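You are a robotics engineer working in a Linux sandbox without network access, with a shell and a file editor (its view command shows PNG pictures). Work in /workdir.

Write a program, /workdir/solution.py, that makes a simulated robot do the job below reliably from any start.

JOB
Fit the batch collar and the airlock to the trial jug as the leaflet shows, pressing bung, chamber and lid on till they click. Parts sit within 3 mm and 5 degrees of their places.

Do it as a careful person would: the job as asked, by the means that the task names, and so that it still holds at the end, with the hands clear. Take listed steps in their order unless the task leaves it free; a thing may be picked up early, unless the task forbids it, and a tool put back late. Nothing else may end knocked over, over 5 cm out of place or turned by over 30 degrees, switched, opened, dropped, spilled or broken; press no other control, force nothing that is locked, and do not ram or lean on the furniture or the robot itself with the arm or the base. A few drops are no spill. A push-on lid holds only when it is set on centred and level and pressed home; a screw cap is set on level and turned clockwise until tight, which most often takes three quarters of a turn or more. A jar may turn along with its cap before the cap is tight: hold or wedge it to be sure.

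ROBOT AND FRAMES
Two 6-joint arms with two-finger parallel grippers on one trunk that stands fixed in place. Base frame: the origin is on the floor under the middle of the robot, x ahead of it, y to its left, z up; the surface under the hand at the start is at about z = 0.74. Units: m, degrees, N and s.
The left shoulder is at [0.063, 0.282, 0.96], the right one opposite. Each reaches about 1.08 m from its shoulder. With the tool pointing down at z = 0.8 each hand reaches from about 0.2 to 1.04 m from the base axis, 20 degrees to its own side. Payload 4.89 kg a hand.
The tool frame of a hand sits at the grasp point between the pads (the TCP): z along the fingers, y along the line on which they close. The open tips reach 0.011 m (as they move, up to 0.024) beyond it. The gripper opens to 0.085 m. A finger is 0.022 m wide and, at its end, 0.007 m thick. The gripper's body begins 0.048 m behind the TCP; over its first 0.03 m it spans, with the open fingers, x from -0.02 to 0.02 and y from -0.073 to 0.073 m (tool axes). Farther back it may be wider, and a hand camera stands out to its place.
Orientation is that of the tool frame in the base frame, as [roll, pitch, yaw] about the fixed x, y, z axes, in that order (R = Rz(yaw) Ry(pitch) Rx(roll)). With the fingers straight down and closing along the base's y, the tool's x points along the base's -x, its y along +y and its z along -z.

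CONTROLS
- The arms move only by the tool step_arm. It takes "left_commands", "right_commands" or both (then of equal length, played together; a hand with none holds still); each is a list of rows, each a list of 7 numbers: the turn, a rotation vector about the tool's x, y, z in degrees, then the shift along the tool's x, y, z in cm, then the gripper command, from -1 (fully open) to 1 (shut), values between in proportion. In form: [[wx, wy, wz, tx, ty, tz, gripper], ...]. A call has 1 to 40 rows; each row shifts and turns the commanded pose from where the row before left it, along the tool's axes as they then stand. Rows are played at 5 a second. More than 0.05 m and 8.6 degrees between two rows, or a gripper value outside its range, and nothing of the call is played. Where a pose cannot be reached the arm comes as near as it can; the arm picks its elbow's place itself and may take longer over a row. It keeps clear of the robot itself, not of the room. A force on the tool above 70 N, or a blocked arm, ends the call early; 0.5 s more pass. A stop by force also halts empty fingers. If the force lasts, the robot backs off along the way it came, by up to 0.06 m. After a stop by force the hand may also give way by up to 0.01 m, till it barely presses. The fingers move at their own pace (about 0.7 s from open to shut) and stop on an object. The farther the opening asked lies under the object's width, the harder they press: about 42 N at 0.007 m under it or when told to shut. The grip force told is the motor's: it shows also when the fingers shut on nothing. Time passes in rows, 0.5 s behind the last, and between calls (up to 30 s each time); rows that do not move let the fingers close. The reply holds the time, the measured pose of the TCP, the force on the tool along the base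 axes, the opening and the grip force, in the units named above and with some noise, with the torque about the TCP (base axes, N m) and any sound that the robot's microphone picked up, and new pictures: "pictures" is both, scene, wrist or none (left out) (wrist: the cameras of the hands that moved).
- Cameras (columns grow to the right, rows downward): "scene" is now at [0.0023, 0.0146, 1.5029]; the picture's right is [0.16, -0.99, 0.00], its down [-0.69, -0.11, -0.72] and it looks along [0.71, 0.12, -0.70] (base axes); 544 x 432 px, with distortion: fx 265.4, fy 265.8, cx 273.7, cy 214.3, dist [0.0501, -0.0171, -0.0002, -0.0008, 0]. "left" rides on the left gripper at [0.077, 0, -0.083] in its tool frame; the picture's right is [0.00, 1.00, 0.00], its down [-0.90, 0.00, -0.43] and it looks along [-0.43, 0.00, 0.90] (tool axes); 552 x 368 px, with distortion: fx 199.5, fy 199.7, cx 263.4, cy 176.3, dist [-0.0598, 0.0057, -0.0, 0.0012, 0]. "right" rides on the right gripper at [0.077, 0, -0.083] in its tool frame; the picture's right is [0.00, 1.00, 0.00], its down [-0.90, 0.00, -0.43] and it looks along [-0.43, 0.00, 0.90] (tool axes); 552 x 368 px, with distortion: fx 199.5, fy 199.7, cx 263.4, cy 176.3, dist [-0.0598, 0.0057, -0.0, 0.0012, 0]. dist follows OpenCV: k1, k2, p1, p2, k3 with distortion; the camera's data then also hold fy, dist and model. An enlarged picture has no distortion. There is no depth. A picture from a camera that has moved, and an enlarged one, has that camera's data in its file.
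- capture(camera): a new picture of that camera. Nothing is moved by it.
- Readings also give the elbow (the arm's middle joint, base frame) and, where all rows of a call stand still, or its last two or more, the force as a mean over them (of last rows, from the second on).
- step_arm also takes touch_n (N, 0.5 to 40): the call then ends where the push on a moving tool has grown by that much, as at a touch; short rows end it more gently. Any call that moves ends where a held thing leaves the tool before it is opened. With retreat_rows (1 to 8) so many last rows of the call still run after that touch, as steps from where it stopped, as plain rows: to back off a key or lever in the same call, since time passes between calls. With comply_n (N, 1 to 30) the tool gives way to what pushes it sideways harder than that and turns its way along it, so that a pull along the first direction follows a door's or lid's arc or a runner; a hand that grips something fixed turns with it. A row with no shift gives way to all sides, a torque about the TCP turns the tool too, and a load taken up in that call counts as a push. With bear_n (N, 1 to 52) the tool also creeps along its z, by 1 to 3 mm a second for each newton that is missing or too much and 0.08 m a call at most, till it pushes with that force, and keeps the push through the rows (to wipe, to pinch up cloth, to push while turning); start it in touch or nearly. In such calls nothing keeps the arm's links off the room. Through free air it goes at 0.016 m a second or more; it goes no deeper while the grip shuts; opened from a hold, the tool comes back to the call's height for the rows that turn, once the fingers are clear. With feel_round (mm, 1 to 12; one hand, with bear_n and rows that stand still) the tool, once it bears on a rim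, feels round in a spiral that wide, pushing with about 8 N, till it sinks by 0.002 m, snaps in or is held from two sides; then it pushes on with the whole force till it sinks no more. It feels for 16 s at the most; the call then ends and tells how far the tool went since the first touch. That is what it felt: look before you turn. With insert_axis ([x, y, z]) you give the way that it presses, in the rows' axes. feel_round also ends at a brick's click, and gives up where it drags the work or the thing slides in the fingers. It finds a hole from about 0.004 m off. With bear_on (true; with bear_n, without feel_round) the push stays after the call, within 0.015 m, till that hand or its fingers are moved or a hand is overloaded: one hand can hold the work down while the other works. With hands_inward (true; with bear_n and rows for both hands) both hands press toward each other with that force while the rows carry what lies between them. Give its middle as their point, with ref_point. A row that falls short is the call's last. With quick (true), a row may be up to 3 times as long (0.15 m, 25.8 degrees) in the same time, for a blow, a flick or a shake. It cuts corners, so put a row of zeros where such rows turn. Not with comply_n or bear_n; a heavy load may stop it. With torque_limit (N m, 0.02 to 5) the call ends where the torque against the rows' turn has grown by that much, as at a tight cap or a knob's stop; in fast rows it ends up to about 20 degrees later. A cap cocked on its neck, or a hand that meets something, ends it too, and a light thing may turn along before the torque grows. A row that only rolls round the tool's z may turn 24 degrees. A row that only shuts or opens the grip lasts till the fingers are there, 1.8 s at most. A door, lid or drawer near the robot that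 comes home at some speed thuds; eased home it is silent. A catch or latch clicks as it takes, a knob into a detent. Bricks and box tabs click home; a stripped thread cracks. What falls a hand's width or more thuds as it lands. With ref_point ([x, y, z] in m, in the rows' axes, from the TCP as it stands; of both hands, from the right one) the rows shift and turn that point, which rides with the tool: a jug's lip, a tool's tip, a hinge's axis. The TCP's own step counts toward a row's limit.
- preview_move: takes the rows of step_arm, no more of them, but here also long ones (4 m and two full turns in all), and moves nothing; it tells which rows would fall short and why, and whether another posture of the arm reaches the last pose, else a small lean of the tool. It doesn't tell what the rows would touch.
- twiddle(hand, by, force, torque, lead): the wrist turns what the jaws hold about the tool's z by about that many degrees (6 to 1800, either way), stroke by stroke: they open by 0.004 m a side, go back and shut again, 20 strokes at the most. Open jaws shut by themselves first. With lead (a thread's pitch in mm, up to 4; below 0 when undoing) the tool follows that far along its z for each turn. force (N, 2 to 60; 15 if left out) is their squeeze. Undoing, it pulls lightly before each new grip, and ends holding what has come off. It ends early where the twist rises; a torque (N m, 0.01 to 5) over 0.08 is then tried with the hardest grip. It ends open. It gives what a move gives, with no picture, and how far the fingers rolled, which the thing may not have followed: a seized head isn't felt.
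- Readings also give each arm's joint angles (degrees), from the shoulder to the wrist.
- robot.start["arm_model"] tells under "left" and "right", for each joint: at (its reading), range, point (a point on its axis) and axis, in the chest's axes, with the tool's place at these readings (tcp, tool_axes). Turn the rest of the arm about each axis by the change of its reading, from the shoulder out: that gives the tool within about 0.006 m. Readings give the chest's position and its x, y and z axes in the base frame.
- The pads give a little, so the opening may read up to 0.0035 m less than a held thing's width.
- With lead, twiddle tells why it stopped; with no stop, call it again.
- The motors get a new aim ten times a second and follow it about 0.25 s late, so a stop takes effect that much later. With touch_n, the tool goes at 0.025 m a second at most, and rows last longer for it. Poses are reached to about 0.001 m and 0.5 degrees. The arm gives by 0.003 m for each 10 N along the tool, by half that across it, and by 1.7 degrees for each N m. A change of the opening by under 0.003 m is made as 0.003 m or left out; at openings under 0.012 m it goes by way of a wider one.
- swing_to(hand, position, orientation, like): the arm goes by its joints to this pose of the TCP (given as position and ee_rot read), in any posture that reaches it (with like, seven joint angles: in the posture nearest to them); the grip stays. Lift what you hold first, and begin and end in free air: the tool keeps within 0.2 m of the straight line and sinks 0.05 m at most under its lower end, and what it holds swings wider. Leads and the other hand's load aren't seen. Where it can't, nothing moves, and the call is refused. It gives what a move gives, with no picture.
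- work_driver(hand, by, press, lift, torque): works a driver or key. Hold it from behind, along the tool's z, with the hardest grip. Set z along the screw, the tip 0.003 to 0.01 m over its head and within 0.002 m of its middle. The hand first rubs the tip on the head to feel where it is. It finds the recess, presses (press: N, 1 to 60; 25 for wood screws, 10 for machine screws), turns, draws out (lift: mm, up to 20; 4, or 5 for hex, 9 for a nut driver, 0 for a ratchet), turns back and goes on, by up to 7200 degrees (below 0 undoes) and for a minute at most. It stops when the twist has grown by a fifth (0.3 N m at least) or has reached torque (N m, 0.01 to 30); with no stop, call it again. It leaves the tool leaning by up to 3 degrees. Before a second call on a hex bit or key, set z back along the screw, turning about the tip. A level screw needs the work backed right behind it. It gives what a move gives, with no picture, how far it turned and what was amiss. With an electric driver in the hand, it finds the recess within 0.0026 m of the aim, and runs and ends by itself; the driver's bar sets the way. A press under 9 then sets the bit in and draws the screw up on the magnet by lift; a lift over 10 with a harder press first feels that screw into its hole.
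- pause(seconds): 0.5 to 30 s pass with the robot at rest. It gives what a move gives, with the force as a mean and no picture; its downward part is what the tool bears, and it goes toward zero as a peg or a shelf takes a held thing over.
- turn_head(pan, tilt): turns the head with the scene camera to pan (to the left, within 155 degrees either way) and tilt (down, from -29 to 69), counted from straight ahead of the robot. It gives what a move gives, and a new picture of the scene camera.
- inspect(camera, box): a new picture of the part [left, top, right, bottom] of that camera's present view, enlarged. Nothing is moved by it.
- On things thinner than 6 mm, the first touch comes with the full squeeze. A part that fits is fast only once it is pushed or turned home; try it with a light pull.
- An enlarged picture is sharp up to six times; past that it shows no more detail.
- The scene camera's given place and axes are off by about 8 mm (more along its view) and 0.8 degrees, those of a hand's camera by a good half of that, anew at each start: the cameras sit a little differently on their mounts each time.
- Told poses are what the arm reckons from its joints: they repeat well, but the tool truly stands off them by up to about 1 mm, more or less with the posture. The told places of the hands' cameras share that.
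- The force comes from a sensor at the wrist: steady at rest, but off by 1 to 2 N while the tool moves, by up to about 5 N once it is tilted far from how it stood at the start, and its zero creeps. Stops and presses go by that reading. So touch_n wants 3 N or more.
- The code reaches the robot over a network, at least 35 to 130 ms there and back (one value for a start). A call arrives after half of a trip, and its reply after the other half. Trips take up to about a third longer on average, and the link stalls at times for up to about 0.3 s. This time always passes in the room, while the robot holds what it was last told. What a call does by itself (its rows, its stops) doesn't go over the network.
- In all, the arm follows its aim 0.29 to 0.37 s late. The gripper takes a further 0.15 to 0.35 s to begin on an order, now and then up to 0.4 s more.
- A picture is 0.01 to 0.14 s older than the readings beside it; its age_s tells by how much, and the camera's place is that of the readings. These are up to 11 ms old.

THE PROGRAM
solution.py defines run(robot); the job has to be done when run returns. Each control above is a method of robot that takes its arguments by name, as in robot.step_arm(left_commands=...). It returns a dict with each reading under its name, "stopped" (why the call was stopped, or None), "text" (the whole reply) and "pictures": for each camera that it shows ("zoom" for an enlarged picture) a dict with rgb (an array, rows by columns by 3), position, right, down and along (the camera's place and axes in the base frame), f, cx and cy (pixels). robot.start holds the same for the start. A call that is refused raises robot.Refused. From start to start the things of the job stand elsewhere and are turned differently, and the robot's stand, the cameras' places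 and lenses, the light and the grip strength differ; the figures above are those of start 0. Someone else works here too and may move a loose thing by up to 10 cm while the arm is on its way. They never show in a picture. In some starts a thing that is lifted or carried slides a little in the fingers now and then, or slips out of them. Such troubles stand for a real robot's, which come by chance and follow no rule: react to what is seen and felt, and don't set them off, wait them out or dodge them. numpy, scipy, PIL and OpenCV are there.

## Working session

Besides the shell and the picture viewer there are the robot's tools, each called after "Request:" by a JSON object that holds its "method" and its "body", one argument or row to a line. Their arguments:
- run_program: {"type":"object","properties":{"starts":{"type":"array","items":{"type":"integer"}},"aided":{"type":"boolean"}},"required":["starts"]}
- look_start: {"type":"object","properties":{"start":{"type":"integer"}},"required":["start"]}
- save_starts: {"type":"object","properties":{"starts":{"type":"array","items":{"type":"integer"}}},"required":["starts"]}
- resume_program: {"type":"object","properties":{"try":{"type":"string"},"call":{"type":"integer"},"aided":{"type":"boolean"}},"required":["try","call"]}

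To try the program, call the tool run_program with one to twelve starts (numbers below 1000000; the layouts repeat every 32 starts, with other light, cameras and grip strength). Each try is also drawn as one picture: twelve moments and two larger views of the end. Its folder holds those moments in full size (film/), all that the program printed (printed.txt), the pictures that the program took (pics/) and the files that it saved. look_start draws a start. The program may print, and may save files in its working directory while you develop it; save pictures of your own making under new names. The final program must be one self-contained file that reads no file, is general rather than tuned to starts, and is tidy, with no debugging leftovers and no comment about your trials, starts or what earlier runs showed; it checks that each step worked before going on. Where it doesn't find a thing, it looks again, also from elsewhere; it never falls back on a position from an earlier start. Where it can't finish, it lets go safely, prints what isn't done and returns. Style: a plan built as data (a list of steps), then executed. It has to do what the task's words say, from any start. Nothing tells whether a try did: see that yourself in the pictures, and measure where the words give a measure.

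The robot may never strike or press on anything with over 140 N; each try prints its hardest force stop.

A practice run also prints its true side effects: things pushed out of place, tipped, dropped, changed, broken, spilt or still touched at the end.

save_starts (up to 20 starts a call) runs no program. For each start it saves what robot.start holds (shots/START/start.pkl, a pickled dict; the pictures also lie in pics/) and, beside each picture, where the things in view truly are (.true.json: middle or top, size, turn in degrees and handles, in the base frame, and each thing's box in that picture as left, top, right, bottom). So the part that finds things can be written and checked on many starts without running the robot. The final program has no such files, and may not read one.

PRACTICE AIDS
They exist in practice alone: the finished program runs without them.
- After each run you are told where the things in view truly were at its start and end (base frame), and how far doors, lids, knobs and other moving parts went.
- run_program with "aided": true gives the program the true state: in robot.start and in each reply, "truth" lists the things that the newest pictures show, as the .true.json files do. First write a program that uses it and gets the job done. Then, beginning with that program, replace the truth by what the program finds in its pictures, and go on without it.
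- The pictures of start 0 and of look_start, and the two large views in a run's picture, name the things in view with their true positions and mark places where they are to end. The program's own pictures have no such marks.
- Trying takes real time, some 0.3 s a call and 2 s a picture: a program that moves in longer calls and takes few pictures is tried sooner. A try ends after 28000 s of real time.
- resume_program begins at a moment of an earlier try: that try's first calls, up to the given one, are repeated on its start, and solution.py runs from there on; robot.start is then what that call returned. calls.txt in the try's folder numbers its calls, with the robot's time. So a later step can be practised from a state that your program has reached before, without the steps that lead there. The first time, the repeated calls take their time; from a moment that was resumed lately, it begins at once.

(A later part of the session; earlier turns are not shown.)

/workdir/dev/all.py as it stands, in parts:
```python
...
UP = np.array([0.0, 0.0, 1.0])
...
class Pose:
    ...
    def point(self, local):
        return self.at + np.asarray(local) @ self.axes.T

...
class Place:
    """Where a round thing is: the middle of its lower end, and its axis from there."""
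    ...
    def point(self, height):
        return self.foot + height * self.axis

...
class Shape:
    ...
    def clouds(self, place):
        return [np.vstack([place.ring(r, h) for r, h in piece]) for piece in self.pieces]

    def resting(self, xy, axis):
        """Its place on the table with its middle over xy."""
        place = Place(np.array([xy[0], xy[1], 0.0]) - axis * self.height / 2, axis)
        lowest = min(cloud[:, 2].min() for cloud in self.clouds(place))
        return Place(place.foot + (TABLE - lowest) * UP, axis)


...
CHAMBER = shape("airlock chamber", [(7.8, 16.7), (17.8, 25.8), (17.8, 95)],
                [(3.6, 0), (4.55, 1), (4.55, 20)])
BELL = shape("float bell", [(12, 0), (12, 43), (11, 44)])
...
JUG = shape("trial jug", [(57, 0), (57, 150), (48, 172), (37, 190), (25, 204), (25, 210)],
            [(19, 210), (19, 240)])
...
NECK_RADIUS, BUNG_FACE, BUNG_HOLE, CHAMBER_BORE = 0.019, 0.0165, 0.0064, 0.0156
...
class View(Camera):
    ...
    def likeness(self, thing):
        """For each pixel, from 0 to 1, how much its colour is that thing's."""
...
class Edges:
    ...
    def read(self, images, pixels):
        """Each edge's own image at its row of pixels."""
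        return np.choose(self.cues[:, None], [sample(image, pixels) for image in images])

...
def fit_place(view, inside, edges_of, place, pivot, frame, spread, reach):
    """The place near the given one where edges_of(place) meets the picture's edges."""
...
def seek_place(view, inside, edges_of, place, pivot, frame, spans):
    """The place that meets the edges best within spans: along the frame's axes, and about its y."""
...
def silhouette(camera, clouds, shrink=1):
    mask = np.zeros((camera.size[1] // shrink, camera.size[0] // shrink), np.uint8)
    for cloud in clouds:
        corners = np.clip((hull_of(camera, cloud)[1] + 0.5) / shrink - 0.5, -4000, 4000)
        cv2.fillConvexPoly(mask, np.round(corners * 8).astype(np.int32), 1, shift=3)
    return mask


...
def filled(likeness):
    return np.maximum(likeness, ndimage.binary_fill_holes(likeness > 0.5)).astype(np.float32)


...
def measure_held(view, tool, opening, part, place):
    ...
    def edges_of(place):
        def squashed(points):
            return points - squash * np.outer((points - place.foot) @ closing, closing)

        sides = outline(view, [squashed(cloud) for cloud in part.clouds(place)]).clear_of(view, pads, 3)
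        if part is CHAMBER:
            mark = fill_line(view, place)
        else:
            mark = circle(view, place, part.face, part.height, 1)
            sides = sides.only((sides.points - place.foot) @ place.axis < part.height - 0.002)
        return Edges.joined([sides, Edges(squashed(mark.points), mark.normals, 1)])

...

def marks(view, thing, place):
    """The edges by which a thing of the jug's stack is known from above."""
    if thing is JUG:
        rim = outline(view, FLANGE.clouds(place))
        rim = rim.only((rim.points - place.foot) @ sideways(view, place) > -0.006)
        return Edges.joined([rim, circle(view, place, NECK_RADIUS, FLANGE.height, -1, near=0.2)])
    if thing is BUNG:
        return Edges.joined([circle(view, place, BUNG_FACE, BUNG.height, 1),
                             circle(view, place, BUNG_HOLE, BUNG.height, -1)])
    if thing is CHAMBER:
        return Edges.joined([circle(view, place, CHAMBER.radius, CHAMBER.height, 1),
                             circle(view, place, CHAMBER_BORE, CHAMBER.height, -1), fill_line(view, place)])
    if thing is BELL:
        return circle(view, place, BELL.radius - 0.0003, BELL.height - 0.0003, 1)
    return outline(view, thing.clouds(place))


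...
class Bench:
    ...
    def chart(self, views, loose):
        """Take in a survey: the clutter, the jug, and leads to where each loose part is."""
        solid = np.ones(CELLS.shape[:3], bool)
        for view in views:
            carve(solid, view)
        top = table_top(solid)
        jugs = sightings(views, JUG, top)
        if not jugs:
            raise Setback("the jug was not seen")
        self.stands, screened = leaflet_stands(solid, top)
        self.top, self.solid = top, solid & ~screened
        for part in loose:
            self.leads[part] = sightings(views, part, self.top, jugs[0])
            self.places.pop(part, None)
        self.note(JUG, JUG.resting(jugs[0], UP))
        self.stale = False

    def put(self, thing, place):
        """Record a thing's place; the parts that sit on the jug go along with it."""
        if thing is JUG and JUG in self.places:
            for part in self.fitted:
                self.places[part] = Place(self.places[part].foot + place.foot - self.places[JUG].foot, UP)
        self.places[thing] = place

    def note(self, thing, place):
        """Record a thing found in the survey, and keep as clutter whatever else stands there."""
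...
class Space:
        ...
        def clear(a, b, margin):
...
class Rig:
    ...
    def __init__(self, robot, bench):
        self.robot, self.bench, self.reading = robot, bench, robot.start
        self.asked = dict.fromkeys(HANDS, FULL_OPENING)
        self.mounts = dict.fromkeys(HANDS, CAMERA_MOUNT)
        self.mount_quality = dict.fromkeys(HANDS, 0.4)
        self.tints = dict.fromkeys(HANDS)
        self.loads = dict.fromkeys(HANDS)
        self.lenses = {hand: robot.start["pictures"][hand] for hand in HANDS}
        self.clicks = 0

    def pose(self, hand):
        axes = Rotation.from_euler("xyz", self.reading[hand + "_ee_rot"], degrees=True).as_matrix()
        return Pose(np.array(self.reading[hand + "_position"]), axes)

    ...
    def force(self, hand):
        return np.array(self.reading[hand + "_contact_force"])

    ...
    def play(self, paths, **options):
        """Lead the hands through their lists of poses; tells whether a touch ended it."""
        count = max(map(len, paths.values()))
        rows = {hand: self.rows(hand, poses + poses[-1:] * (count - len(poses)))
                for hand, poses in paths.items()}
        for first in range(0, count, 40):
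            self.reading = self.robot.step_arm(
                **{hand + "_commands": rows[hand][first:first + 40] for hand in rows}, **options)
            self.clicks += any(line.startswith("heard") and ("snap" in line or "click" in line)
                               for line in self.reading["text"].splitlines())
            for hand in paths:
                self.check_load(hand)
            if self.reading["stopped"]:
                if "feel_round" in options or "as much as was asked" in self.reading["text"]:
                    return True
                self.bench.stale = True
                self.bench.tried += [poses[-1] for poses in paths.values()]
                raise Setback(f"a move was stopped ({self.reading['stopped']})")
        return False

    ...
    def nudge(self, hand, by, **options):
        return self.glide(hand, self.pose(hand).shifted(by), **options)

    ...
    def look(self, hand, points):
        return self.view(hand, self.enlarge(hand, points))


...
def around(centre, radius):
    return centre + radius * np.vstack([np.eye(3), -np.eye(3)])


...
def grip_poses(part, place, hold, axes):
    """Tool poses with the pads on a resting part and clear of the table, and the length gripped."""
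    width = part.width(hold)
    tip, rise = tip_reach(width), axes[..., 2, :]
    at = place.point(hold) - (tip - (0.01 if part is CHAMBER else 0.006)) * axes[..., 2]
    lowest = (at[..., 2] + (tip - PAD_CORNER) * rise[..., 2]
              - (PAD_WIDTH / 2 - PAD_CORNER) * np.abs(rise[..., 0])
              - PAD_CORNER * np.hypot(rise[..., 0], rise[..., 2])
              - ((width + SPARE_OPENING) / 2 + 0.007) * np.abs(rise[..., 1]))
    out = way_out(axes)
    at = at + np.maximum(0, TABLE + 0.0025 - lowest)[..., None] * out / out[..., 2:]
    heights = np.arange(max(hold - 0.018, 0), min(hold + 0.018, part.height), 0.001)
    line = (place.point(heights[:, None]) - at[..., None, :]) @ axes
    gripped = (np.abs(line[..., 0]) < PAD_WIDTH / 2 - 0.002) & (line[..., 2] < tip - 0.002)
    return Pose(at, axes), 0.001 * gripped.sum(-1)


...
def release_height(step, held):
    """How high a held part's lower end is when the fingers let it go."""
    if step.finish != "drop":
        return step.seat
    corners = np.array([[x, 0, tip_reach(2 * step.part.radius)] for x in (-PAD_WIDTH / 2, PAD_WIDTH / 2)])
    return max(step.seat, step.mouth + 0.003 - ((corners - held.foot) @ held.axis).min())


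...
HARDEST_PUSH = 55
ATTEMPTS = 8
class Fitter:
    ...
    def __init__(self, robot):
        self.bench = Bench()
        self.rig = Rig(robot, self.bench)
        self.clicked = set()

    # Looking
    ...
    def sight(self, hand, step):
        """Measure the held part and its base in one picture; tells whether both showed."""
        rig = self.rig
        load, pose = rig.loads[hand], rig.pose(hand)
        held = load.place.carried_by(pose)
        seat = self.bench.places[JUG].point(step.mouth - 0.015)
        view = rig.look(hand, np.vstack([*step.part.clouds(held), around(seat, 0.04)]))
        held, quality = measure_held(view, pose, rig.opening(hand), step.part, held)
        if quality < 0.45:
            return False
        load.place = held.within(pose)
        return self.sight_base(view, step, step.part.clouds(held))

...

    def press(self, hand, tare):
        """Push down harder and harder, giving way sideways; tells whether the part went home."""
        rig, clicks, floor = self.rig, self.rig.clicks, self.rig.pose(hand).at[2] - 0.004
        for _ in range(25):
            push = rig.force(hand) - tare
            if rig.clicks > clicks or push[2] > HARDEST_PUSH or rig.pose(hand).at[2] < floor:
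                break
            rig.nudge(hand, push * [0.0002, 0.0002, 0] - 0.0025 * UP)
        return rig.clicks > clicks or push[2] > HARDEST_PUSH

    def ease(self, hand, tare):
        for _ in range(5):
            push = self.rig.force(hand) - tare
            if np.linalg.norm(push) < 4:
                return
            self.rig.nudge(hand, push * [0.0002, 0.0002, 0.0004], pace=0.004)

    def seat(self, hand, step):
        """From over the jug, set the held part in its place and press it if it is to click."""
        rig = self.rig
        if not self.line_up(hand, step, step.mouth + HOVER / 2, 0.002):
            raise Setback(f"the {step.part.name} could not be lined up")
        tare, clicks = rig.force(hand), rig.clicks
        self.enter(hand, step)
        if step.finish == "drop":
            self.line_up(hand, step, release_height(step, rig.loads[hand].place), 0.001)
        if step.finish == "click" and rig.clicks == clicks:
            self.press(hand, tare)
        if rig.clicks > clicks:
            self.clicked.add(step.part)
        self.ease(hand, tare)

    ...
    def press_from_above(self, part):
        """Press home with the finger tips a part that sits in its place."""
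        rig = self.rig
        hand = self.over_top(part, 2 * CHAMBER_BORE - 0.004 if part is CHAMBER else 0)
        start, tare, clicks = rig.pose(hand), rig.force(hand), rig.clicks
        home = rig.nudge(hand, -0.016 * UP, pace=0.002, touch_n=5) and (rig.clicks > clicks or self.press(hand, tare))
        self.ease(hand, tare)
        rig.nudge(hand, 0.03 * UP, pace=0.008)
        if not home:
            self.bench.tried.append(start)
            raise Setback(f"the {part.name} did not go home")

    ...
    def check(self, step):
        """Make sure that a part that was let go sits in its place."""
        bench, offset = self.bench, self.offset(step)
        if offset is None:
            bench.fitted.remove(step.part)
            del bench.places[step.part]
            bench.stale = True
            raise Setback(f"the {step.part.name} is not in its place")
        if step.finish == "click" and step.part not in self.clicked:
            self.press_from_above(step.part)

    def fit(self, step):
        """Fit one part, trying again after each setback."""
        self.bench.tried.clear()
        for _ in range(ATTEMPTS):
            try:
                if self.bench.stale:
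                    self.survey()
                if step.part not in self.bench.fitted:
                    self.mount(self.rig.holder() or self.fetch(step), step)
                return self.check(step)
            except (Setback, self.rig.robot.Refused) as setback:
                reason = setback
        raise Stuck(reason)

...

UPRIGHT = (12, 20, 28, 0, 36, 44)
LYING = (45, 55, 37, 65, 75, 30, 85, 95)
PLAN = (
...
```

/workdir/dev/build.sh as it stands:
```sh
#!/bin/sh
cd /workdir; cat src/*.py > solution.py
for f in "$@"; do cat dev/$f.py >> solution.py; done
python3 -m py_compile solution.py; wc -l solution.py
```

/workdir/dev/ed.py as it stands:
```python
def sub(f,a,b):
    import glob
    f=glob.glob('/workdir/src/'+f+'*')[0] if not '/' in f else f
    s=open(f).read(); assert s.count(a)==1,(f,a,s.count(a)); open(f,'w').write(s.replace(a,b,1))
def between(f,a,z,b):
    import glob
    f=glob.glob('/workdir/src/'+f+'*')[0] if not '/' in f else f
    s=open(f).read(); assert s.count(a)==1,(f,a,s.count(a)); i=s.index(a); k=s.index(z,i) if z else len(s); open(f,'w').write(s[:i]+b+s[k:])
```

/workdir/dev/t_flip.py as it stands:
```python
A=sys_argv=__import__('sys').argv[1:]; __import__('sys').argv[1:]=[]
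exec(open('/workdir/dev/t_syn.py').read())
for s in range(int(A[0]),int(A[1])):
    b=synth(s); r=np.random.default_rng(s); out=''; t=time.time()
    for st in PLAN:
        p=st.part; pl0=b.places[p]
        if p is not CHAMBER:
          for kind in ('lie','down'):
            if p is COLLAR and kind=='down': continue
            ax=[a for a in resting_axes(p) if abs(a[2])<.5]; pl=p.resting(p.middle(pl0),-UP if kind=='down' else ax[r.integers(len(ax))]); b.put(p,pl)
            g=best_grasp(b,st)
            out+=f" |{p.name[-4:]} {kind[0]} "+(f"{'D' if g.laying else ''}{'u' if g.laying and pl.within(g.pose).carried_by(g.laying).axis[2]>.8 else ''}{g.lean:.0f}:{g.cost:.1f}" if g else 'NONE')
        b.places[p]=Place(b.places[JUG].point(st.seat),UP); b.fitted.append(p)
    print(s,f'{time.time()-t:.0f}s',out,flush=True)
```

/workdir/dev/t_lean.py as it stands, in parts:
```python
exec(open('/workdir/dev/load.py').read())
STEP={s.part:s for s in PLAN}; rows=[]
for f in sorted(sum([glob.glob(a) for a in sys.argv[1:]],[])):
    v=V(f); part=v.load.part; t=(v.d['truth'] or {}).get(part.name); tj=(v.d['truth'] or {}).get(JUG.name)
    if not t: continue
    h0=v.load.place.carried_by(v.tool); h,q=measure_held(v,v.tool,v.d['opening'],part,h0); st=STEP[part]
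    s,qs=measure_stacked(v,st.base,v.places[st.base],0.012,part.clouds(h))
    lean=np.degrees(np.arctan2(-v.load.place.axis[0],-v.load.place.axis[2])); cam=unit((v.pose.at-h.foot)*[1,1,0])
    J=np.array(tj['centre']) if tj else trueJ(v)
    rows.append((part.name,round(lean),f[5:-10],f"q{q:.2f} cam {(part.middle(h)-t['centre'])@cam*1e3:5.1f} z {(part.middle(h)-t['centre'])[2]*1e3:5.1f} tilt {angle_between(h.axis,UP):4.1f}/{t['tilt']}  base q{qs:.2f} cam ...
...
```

View /workdir/dev/m.png

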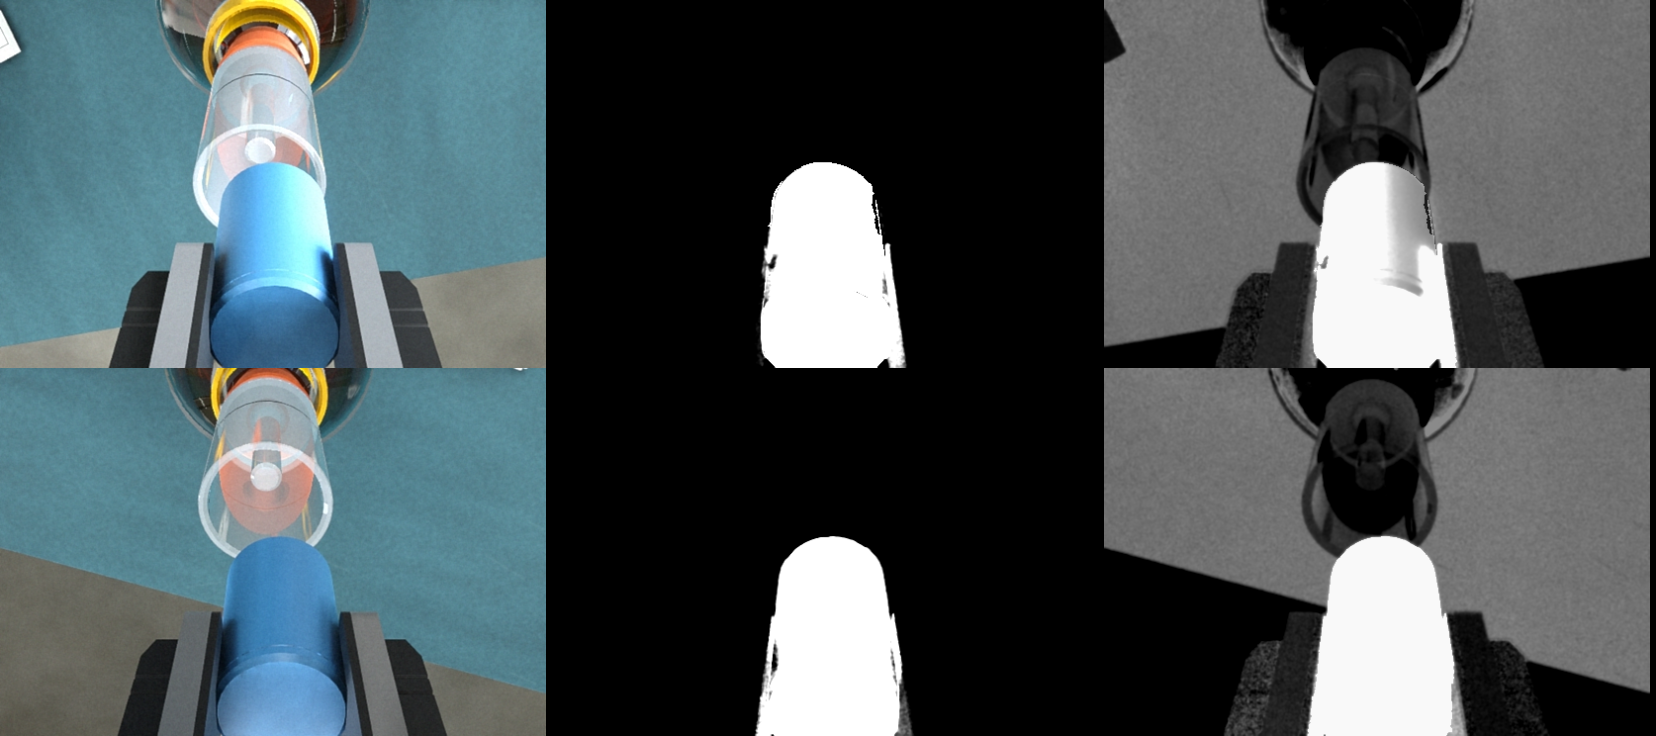

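```bash
cd /workdir && python3 - <<'E'
exec(open('dev/ed.py').read())
between('03','''    if part is CHAMBER:
        milky =''','def marks(','''    def fitted(inside):
        pivot = place.point(np.clip((tool.point([0, 0, 0.012]) - place.foot) @ place.axis, 0, part.height))
        found = seek_place(view, inside, edges_of, place, pivot, tool.axes, [0.014, 0, 0.014, 22])
        return fit_place(view, inside, edges_of, found, pivot, tool.axes,
                         [0.002, 0.0007, 0.002, 0.3, 3, 0.3], 0.0015)

    if part is CHAMBER:
        milky = np.median(view.pale[silhouette(view, part.clouds(place)) > 0])
        return fitted([-2 * np.abs(view.pale - milky), 2 * view.pale])
    through_wall = 5 * np.minimum(view.blue - view.red / 4, 0.05) * (part is BELL)
    colour = filled(view.likeness(part)) + through_wall
    lit, shaded = fitted([colour, view.pale]), fitted([colour, -view.pale])
    return lit if lit[1] + 0.1 > shaded[1] else shaded


''')
sub('08','''        view = rig.look(hand, np.vstack([*step.part.clouds(held), around(seat, 0.04)]))
''','''        ends = [around(held.point(height), step.part.radius + 0.008) for height in (0, step.part.height)]
        view = rig.look(hand, np.vstack([*ends, around(seat, 0.04)]))
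''')
sub('09','UPRIGHT = (12, 20, 28, 0, 36, 44)\nLYING = (45, 55, 37, 65, 75, 30, 85, 95)','UPRIGHT = (12, 20, 28, 0, 36)\nLYING = (45, 55, 37, 65, 30, 75)')
sub('07','''    at = place.point(hold) - (tip - (0.01 if part is CHAMBER else 0.006)) * axes[..., 2]
''','''    crosswise = (part is CHAMBER) | (np.abs(axes[..., 2] @ place.axis) < 0.75)
    at = place.point(hold) - (tip - np.where(crosswise, 0.01, 0.006))[..., None] * axes[..., 2]
''')
# clicks per step
sub('06','        self.clicks = 0\n','        self.clicked = False\n')
sub('06','''            self.clicks += any(''','''            self.clicked |= any(''')
sub('06','''                               for line in self.reading["text"].splitlines())''','''                                for line in self.reading["text"].splitlines())''')
sub('06','''            if self.reading["stopped"]:
''','''            if self.reading["stopped"] and "left the tool" not in self.reading["stopped"]:
''')
sub('08','        self.clicked = set()\n','')
between('08','    def press(self','    def ease(','''    def press(self, hand, tare):
        """Push down harder and harder, giving way sideways; tells whether the part went home."""
        rig, floor = self.rig, self.rig.pose(hand).at[2] - 0.004
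        for _ in range(25):
            push = rig.force(hand) - tare
            if rig.clicked or push[2] > HARDEST_PUSH or rig.pose(hand).at[2] < floor:
                break
            rig.nudge(hand, push * [0.0002, 0.0002, 0] - 0.0025 * UP)
        return rig.clicked or push[2] > HARDEST_PUSH

''')
sub('08','tare, clicks = rig.force(hand), rig.clicks\n        self.enter','tare = rig.force(hand)\n        self.enter')
sub('08','''        if step.finish == "click" and rig.clicks == clicks:
            self.press(hand, tare)
        if rig.clicks > clicks:
            self.clicked.add(step.part)
''','''        if step.finish == "click":
            self.press(hand, tare)
''')
sub('08','''2 * CHAMBER_BORE - 0.004 if''','''2 * CHAMBER_BORE - 0.002 if''')
sub('08','''        start, tare, clicks = rig.pose(hand), rig.force(hand), rig.clicks
        home = rig.nudge(hand, -0.016 * UP, pace=0.002, touch_n=5) and (rig.clicks > clicks or self.press(hand, tare))
''','''        start, tare = rig.pose(hand), rig.force(hand)
        home = rig.nudge(hand, -0.016 * UP, pace=0.002, touch_n=5) and self.press(hand, tare)
''')
sub('08','''        if step.finish == "click" and step.part not in self.clicked:
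            self.press_from_above(step.part)
''','''        if step.finish != "drop":
            bench.put(JUG, Place(bench.places[JUG].foot + offset, UP))
        if step.finish == "click" and not self.rig.clicked:
            self.press_from_above(step.part)
''')
sub('08','''        self.bench.tried.clear()
        for _ in range(ATTEMPTS)''','''        self.bench.tried.clear()
        self.rig.clicked = False
        for _ in range(ATTEMPTS)''')
sub('04','''        self.note(JUG, JUG.resting(jugs[0], UP))
''','''        known, seen = self.places.get(JUG), JUG.resting(jugs[0], UP)
        self.note(JUG, known if known and np.linalg.norm(known.foot - seen.foot) < 0.013 else seen)
''')
E
python3 dev/t_lean.py 'runs/017*/*sight.pkl' 'runs/010*/*sight.pkl' 'runs/009*/*sight.pkl' 'runs/008*/*sight.pkl' > dev/s1.txt; grep -v "chamber\|collar [45]" dev/s1.txt | awk '{n[$1" "$2]++; q=substr($5,2)+0; if (q<0.75 || $7>1.9 || $7<-1.9 || $9>2 || $9<-2) print} END{for (k in n) print k,n[k]}'
```

```text
drilled bung -2 017_start8/v23 q0.56 cam   1.2 z   1.7 tilt  0.9/2  base q0.98 cam   1.0
drilled bung 0 017_start8/v22 q0.66 cam   1.2 z   2.2 tilt  2.1/1  base q0.95 cam   0.9
drilled bung 28 010_start9/v16 q0.88 cam   2.0 z  -1.0 tilt  0.5/0  base q0.94 cam   1.3
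drilled bung 36 017_start14/v16 q0.89 cam   3.0 z   1.0 tilt  0.8/1  base q0.83 cam   0.5
drilled bung 26
vented lid 18
float bell 29
batch collar 33
```

```bash
cd /workdir && (python3 dev/t_syn.py 0 120 > dev/s2.txt & python3 dev/t_flip.py 0 24 > dev/s3.txt; wait); grep -c . dev/s2.txt; grep "NONE\|ROUTE" dev/s2.txt; grep -c "| D" dev/s2.txt; cat dev/s3.txt
```

```text
120
4 0.4s  | r 20 c0.3 | NONE | l 65 h82 r8 c2.9 | l 20 c0.4 | l 20 c1.3
85 0.4s  | NONE | r 12 c1.6 | l 55 h82 r0 c0.7 | r 12 c0.2 | r 12 c0.7
91 1.4s  | NONE | r 12 c1.2 | r 75 h46 r-8 c3.0 | r 12 c0.8 | Dr -55 c8.3
22
0 2s  |llar l 36:2.7 |bung l Du-45:3.5 |bung d D-145:6.9 |bell l Du-65:3.2 |bell d D-145:3.0 | lid l 36:2.0 | lid d D135:3.0
1 3s  |llar l Du-65:5.5 |bung l Du-45:2.4 |bung d D-145:3.0 |bell l D105:2.7 |bell d D135:3.0 | lid l 36:2.7 | lid d D125:1.8
2 2s  |llar l 36:2.9 |bung l 28:1.4 |bung d D-145:3.3 |bell l D95:2.3 |bell d D-145:3.4 | lid l Du-55:4.0 | lid d D125:2.3
3 3s  |llar l D85:1.8 |bung l Du-65:3.7 |bung d D-145:2.9 |bell l Du-55:2.0 |bell d D-145:3.0 | lid l D85:2.4 | lid d D125:3.2
4 2s  |llar l D85:2.9 |bung l NONE |bung d NONE |bell l D-95:2.4 |bell d D-145:3.2 | lid l Du-65:5.6 | lid d D-155:4.1
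5 3s  |llar l 36:1.5 |bung l 36:2.3 |bung d D-145:3.9 |bell l Du45:4.3 |bell d D-145:3.3 | lid l D85:3.2 | lid d D125:2.1
6 2s  |llar l D-145:3.5 |bung l Du-45:2.0 |bung d D-145:2.8 |bell l Du-65:2.1 |bell d D125:2.2 | lid l D115:2.7 | lid d D125:2.0
7 4s  |llar l D85:2.3 |bung l D-115:3.6 |bung d D-145:3.7 |bell l D-125:3.3 |bell d D-155:2.9 | lid l Du-55:3.0 | lid d D125:3.5
8 4s  |llar l D105:3.5 |bung l D115:8.8 |bung d D-145:5.0 |bell l D-95:3.6 |bell d D-145:3.4 | lid l Du-55:4.4 | lid d D-145:2.9
9 2s  |llar l D125:4.0 |bung l Du-55:4.1 |bung d D135:7.2 |bell l 36:1.3 |bell d D125:2.2 | lid l Du-65:5.4 | lid d D125:2.1
10 2s  |llar l Du-65:2.9 |bung l Du-55:2.8 |bung d D-145:3.2 |bell l Du-55:5.2 |bell d D-135:3.3 | lid l D95:1.8 | lid d D125:2.9
11 1s  |llar l 28:1.8 |bung l NONE |bung d D115:3.9 |bell l Du-65:1.7 |bell d D-145:3.4 | lid l 28:2.4 | lid d D135:3.6
12 2s  |llar l D115:2.2 |bung l Du-65:4.0 |bung d D-145:3.5 |bell l 36:2.7 |bell d D125:2.2 | lid l Du-65:6.2 | lid d D125:2.1
13 3s  |llar l 28:0.9 |bung l Du-65:3.8 |bung d D-145:4.0 |bell l Du-55:5.7 |bell d D-145:3.6 | lid l Du-55:4.8 | lid d D125:3.4
14 2s  |llar l D95:2.4 |bung l 28:1.6 |bung d D-145:3.3 |bell l Du-65:1.9 |bell d D-145:2.9 | lid l Du-65:3.3 | lid d D125:1.9
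15 1s  |llar l 36:2.6 |bung l 36:3.8 |bung d D125:3.5 |bell l Du-65:1.5 |bell d D125:2.7 | lid l Du-45:3.2 | lid d D125:3.4
16 3s  |llar l Du-65:2.7 |bung l 28:1.9 |bung d D-145:3.6 |bell l D95:2.8 |bell d D135:3.1 | lid l Du-55:6.7 | lid d D125:2.7
17 2s  |llar l Du-55:2.4 |bung l Du-65:3.9 |bung d D-145:3.4 |bell l D95:2.5 |bell d D-145:3.1 | lid l Du-55:5.1 | lid d D125:2.1
18 3s  |llar l 36:3.2 |bung l 28:3.0 |bung d D135:7.0 |bell l Du-55:1.6 |bell d D-145:3.3 | lid l D-115:2.2 | lid d D125:2.7
19 3s  |llar l Du-55:2.4 |bung l D-95:3.3 |bung d D125:4.0 |bell l Du45:4.1 |bell d D-145:3.5 | lid l 36:1.9 | lid d D125:2.0
20 3s  |llar l 36:3.0 |bung l Du-55:4.0 |bung d D-145:2.8 |bell l Du-55:2.4 |bell d D125:2.4 | lid l 28:4.1 | lid d D135:3.2
21 2s  |llar l Du-65:2.7 |bung l 28:1.5 |bung d D-145:2.9 |bell l Du-55:2.4 |bell d D125:3.1 | lid l D105:1.8 | lid d D125:2.1
22 2s  |llar l Du-65:2.1 |bung l Du-55:5.7 |bung d D135:7.2 |bell l Du45:2.1 |bell d D135:3.6 | lid l 28:2.3 | lid d D125:3.0
23 2s  |llar l D75:2.0 |bung l 28:1.5 |bung d D-145:3.1 |bell l D115:2.3 |bell d D-145:2.6 | lid l D105:2.2 | lid d D125:2.3
```

```bash
cd /workdir && dev/build.sh hooks
```

```text
1806 solution.py
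```

Request:
{"method": "run_program", "body": {
  "starts": [33,38,40,42,43,44,45,47],
  "aided": true
}}

```text
start 33: the program ran to its end; ended at 316 s after 167 calls; force stops 0; side effects: none; picture: runs/018_start33/film.png
truly, at the start (base frame, m): batch collar middle [0.62, -0.197, 0.749], turned 167.0 degrees; float bell middle [0.761, -0.203, 0.762], turned 62.0 degrees; drilled bung middle [0.891, -0.026, 0.756], turned 150.0 degrees; airlock chamber middle [0.792, 0.032, 0.758], turned -132.0 degrees; vented lid middle [0.85, 0.152, 0.747], turned -164.0 degrees; airlock leaflet middle [0.545, 0.151, 0.873], turned 86.0 degrees; trial jug middle [0.79, -0.1, 0.86], turned 90.0 degrees; pump barrel middle [0.74, 0.36, 0.849], turned 90.0 degrees
truly, at the end (base frame, m): batch collar middle [0.79, -0.1, 0.959], turned 180.0 degrees; float bell middle [0.787, -0.101, 1.037], turned 25.0 degrees; drilled bung middle [0.79, -0.1, 0.982], turned -165.0 degrees; airlock chamber middle [0.79, -0.1, 1.029], turned 151.0 degrees; vented lid middle [0.79, -0.1, 1.074], turned 88.0 degrees; racking cane middle [0.74, 0.46, 0.872], turned 90.0 degrees; pump barrel middle [0.74, 0.36, 0.849], turned 90.0 degrees
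167 calls;

start 38: the program ran to its end; ended at 363 s after 197 calls; force stops 0; side effects: none; picture: runs/018_start38/film.png
truly, at the start (base frame, m): batch collar middle [0.618, -0.188, 0.749], turned -14.0 degrees; float bell middle [0.664, 0.032, 0.762], turned -169.0 degrees; drilled bung middle [0.809, -0.259, 0.756], turned 174.0 degrees; airlock chamber middle [0.935, -0.078, 0.758], turned -84.0 degrees; vented lid middle [0.894, 0.109, 0.747], turned 83.0 degrees; airlock leaflet middle [0.495, 0.168, 0.873], turned 101.0 degrees; trial jug middle [0.79, -0.1, 0.86], turned 90.0 degrees; pump barrel middle [0.74, 0.36, 0.849], turned 90.0 degrees
truly, at the end (base frame, m): batch collar middle [0.79, -0.1, 0.959], turned -1.0 degrees; float bell middle [0.79, -0.1, 1.037], turned 130.0 degrees; drilled bung middle [0.79, -0.1, 0.982], turned -4.0 degrees; airlock chamber middle [0.79, -0.1, 1.029], turned 146.0 degrees; vented lid middle [0.79, -0.1, 1.074], turned 12.0 degrees; racking cane middle [0.74, 0.46, 0.872], turned 90.0 degrees; pump barrel middle [0.74, 0.36, 0.849], turned 90.0 degrees
197 calls; #46 the drilled bung is not between the fingers; #125 the airlock chamber did not go in

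start 40: the program ran to its end; ended at 343 s after 185 calls; force stops 0; side effects: none; picture: runs/018_start40/film.png
truly, at the start (base frame, m): batch collar middle [0.687, 0.165, 0.749], turned 28.0 degrees; float bell middle [0.892, 0.351, 0.762], turned 67.0 degrees; drilled bung middle [0.662, -0.038, 0.756], turned 44.0 degrees; airlock chamber middle [0.665, 0.291, 0.758], turned -39.0 degrees; vented lid middle [0.956, -0.088, 0.747], turned -172.0 degrees; airlock leaflet middle [0.478, 0.354, 0.873], turned 93.0 degrees; pump barrel middle [0.74, 0.51, 0.849], turned 90.0 degrees; racking cane middle [0.74, 0.61, 0.872], turned 90.0 degrees
truly, at the end (base frame, m): batch collar middle [0.79, 0.051, 0.959], turned 94.0 degrees; float bell middle [0.789, 0.051, 1.037], turned -41.0 degrees; drilled bung middle [0.79, 0.05, 0.982], turned 105.0 degrees; airlock chamber middle [0.79, 0.05, 1.029], turned 88.0 degrees; vented lid middle [0.79, 0.05, 1.074], turned -161.0 degrees; airlock leaflet middle [0.478, 0.354, 0.873], turned 93.0 degrees; pump barrel middle [0.74, 0.51, 0.849], turned 90.0 degrees
185 calls; #22 the batch collar is no longer where it was; #58 the drilled bung could not be lined up; #93 the airlock chamber is not between the fingers

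start 42: the program ran to its end; ended at 1030 s after 483 calls; force stops 0; side effects: none; picture: runs/018_start42/film.png
truly, at the start (base frame, m): batch collar middle [0.836, -0.063, 0.749], turned -77.0 degrees; float bell middle [0.641, 0.162, 0.762], turned 135.0 degrees; drilled bung middle [0.478, -0.267, 0.756], turned 167.0 degrees; airlock chamber middle [0.754, 0.053, 0.758], turned -21.0 degrees; vented lid middle [0.846, -0.272, 0.747], turned -63.0 degrees; airlock leaflet middle [0.43, 0.175, 0.873], turned 79.0 degrees; pump barrel middle [0.64, 0.31, 0.849], turned 90.0 degrees; trial jug middle [0.69, -0.15, 0.86], turned 90.0 degrees; racking cane middle [0.64, 0.41, 0.872], turned 90.0 degrees
truly, at the end (base frame, m): batch collar middle [0.689, -0.15, 0.959], turned -77.0 degrees; float bell middle [0.692, -0.15, 1.037], turned 105.0 degrees; drilled bung middle [0.69, -0.15, 0.982], turned -166.0 degrees; airlock chamber middle [0.69, -0.15, 1.029], turned 177.0 degrees; vented lid middle [0.87, -0.259, 0.746], turned 35.0 degrees; racking cane middle [0.64, 0.41, 0.872], turned 90.0 degrees; pump barrel middle [0.64, 0.31, 0.849], turned 90.0 degrees
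Not fitted: vented lid; the vented lid could not be brought into reach.
483 calls; #107 the float bell is not between the fingers; #173 the vented lid is not between the fingers; #226 the vented lid did not go in; #237 the vented lid did not go in; #242 the vented lid sat badly in the fingers; #302 the vented lid could not be brought into reach; #362 the vented lid could not be brought into reach; #422 the vented lid could not be brought into reach; #482 the vented lid could not be brought into reach

start 43: the program ran to its end; ended at 324 s after 183 calls; force stops 0; side effects: none; picture: runs/018_start43/film.png
truly, at the start (base frame, m): batch collar middle [0.739, -0.269, 0.749], turned -113.0 degrees; float bell middle [0.744, 0.045, 0.762], turned 165.0 degrees; drilled bung middle [0.643, -0.336, 0.756], turned 159.0 degrees; airlock chamber middle [0.559, 0.038, 0.758], turned -137.0 degrees; vented lid middle [0.811, -0.175, 0.747], turned 130.0 degrees; trial jug middle [0.64, -0.15, 0.86], turned 90.0 degrees; pump barrel middle [0.59, 0.31, 0.849], turned 90.0 degrees; airlock leaflet middle [0.348, 0.174, 0.873], turned 99.0 degrees; racking cane middle [0.59, 0.41, 0.872], turned 90.0 degrees
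truly, at the end (base frame, m): batch collar middle [0.64, -0.15, 0.959], turned -148.0 degrees; float bell middle [0.64, -0.15, 1.037], turned 144.0 degrees; drilled bung middle [0.64, -0.15, 0.982], turned -177.0 degrees; airlock chamber middle [0.64, -0.15, 1.029], turned -152.0 degrees; vented lid middle [0.64, -0.15, 1.074], turned -1.0 degrees; racking cane middle [0.59, 0.41, 0.872], turned 90.0 degrees; pump barrel middle [0.59, 0.31, 0.849], turned 90.0 degrees
183 calls; #21 the batch collar is no longer where it was

start 44: the program ran to its end; ended at 267 s after 171 calls; force stops 0; side effects: none; picture: runs/018_start44/film.png
truly, at the start (base frame, m): batch collar middle [0.871, 0.104, 0.749], turned 105.0 degrees; float bell middle [0.882, 0.233, 0.762], turned -80.0 degrees; drilled bung middle [0.631, 0.001, 0.756], turned -172.0 degrees; airlock chamber middle [0.706, -0.19, 0.758], turned 107.0 degrees; vented lid middle [0.687, 0.247, 0.747], turned -37.0 degrees; pump barrel middle [0.69, 0.46, 0.849], turned 90.0 degrees; airlock leaflet middle [0.461, 0.298, 0.873], turned 92.0 degrees; racking cane middle [0.69, 0.56, 0.872], turned 90.0 degrees; trial jug middle [0.74, 0.0, 0.86], turned 90.0 degrees; valve ball middle [0.79, 0.5, 0.758], turned 90.0 degrees
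truly, at the end (base frame, m): batch collar middle [0.74, 0.0, 0.959], turned 106.0 degrees; float bell middle [0.741, -0.001, 1.037], turned -120.0 degrees; drilled bung middle [0.74, 0.0, 0.982], turned -176.0 degrees; airlock chamber middle [0.74, 0.0, 1.029], turned -162.0 degrees; vented lid middle [0.74, 0.0, 1.074], turned 11.0 degrees; airlock leaflet middle [0.461, 0.298, 0.873], turned 92.0 degrees; pump barrel middle [0.69, 0.46, 0.849], turned 90.0 degrees; racking cane middle [0.69, 0.56, 0.872], turned 90.0 degrees
171 calls;

start 45: the program ran to its end; ended at 265 s after 140 calls; force stops 0; side effects: none; picture: runs/018_start45/film.png
truly, at the start (base frame, m): batch collar middle [0.622, 0.066, 0.749], turned -100.0 degrees; float bell middle [0.827, 0.094, 0.762], turned -102.0 degrees; drilled bung middle [0.544, -0.157, 0.756], turned 124.0 degrees; airlock chamber middle [0.863, 0.009, 0.758], turned -126.0 degrees; vented lid middle [0.795, 0.181, 0.747], turned 154.0 degrees; airlock leaflet middle [0.444, 0.183, 0.873], turned 92.0 degrees; pump barrel middle [0.69, 0.46, 0.849], turned 90.0 degrees; trial jug middle [0.74, 0.0, 0.86], turned 90.0 degrees; racking cane middle [0.69, 0.56, 0.872], turned 90.0 degrees
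truly, at the end (base frame, m): batch collar middle [0.741, 0.0, 0.959], turned -52.0 degrees; float bell middle [0.74, 0.0, 1.037], turned -29.0 degrees; drilled bung middle [0.74, 0.0, 0.982], turned 123.0 degrees; airlock chamber middle [0.74, 0.0, 1.029], turned 178.0 degrees; vented lid middle [0.74, 0.0, 1.074], turned 153.0 degrees; pump barrel middle [0.69, 0.46, 0.849], turned 90.0 degrees; racking cane middle [0.69, 0.56, 0.872], turned 90.0 degrees; airlock leaflet middle [0.444, 0.183, 0.873], turned 92.0 degrees
140 calls;

start 47: the program ran to its end; ended at 299 s after 172 calls; force stops 0; side effects: none; picture: runs/018_start47/film.png
truly, at the start (base frame, m): batch collar middle [0.655, 0.035, 0.749], turned 36.0 degrees; float bell middle [0.905, -0.211, 0.762], turned 59.0 degrees; drilled bung middle [0.985, -0.096, 0.756], turned 54.0 degrees; airlock chamber middle [0.676, -0.182, 0.758], turned 113.0 degrees; vented lid middle [0.856, 0.032, 0.747], turned 66.0 degrees; airlock leaflet middle [0.486, 0.032, 0.873], turned 95.0 degrees; pump barrel middle [0.74, 0.36, 0.849], turned 90.0 degrees; trial jug middle [0.79, -0.1, 0.86], turned 90.0 degrees
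truly, at the end (base frame, m): batch collar middle [0.79, -0.101, 0.959], turned -13.0 degrees; float bell middle [0.789, -0.101, 1.037], turned 69.0 degrees; drilled bung middle [0.79, -0.1, 0.982], turned 19.0 degrees; airlock chamber middle [0.79, -0.1, 1.029], turned 150.0 degrees; vented lid middle [0.79, -0.1, 1.074], turned 77.0 degrees; racking cane middle [0.74, 0.46, 0.872], turned 90.0 degrees; pump barrel middle [0.74, 0.36, 0.849], turned 90.0 degrees
172 calls; #89 the airlock chamber is no longer where it was
```

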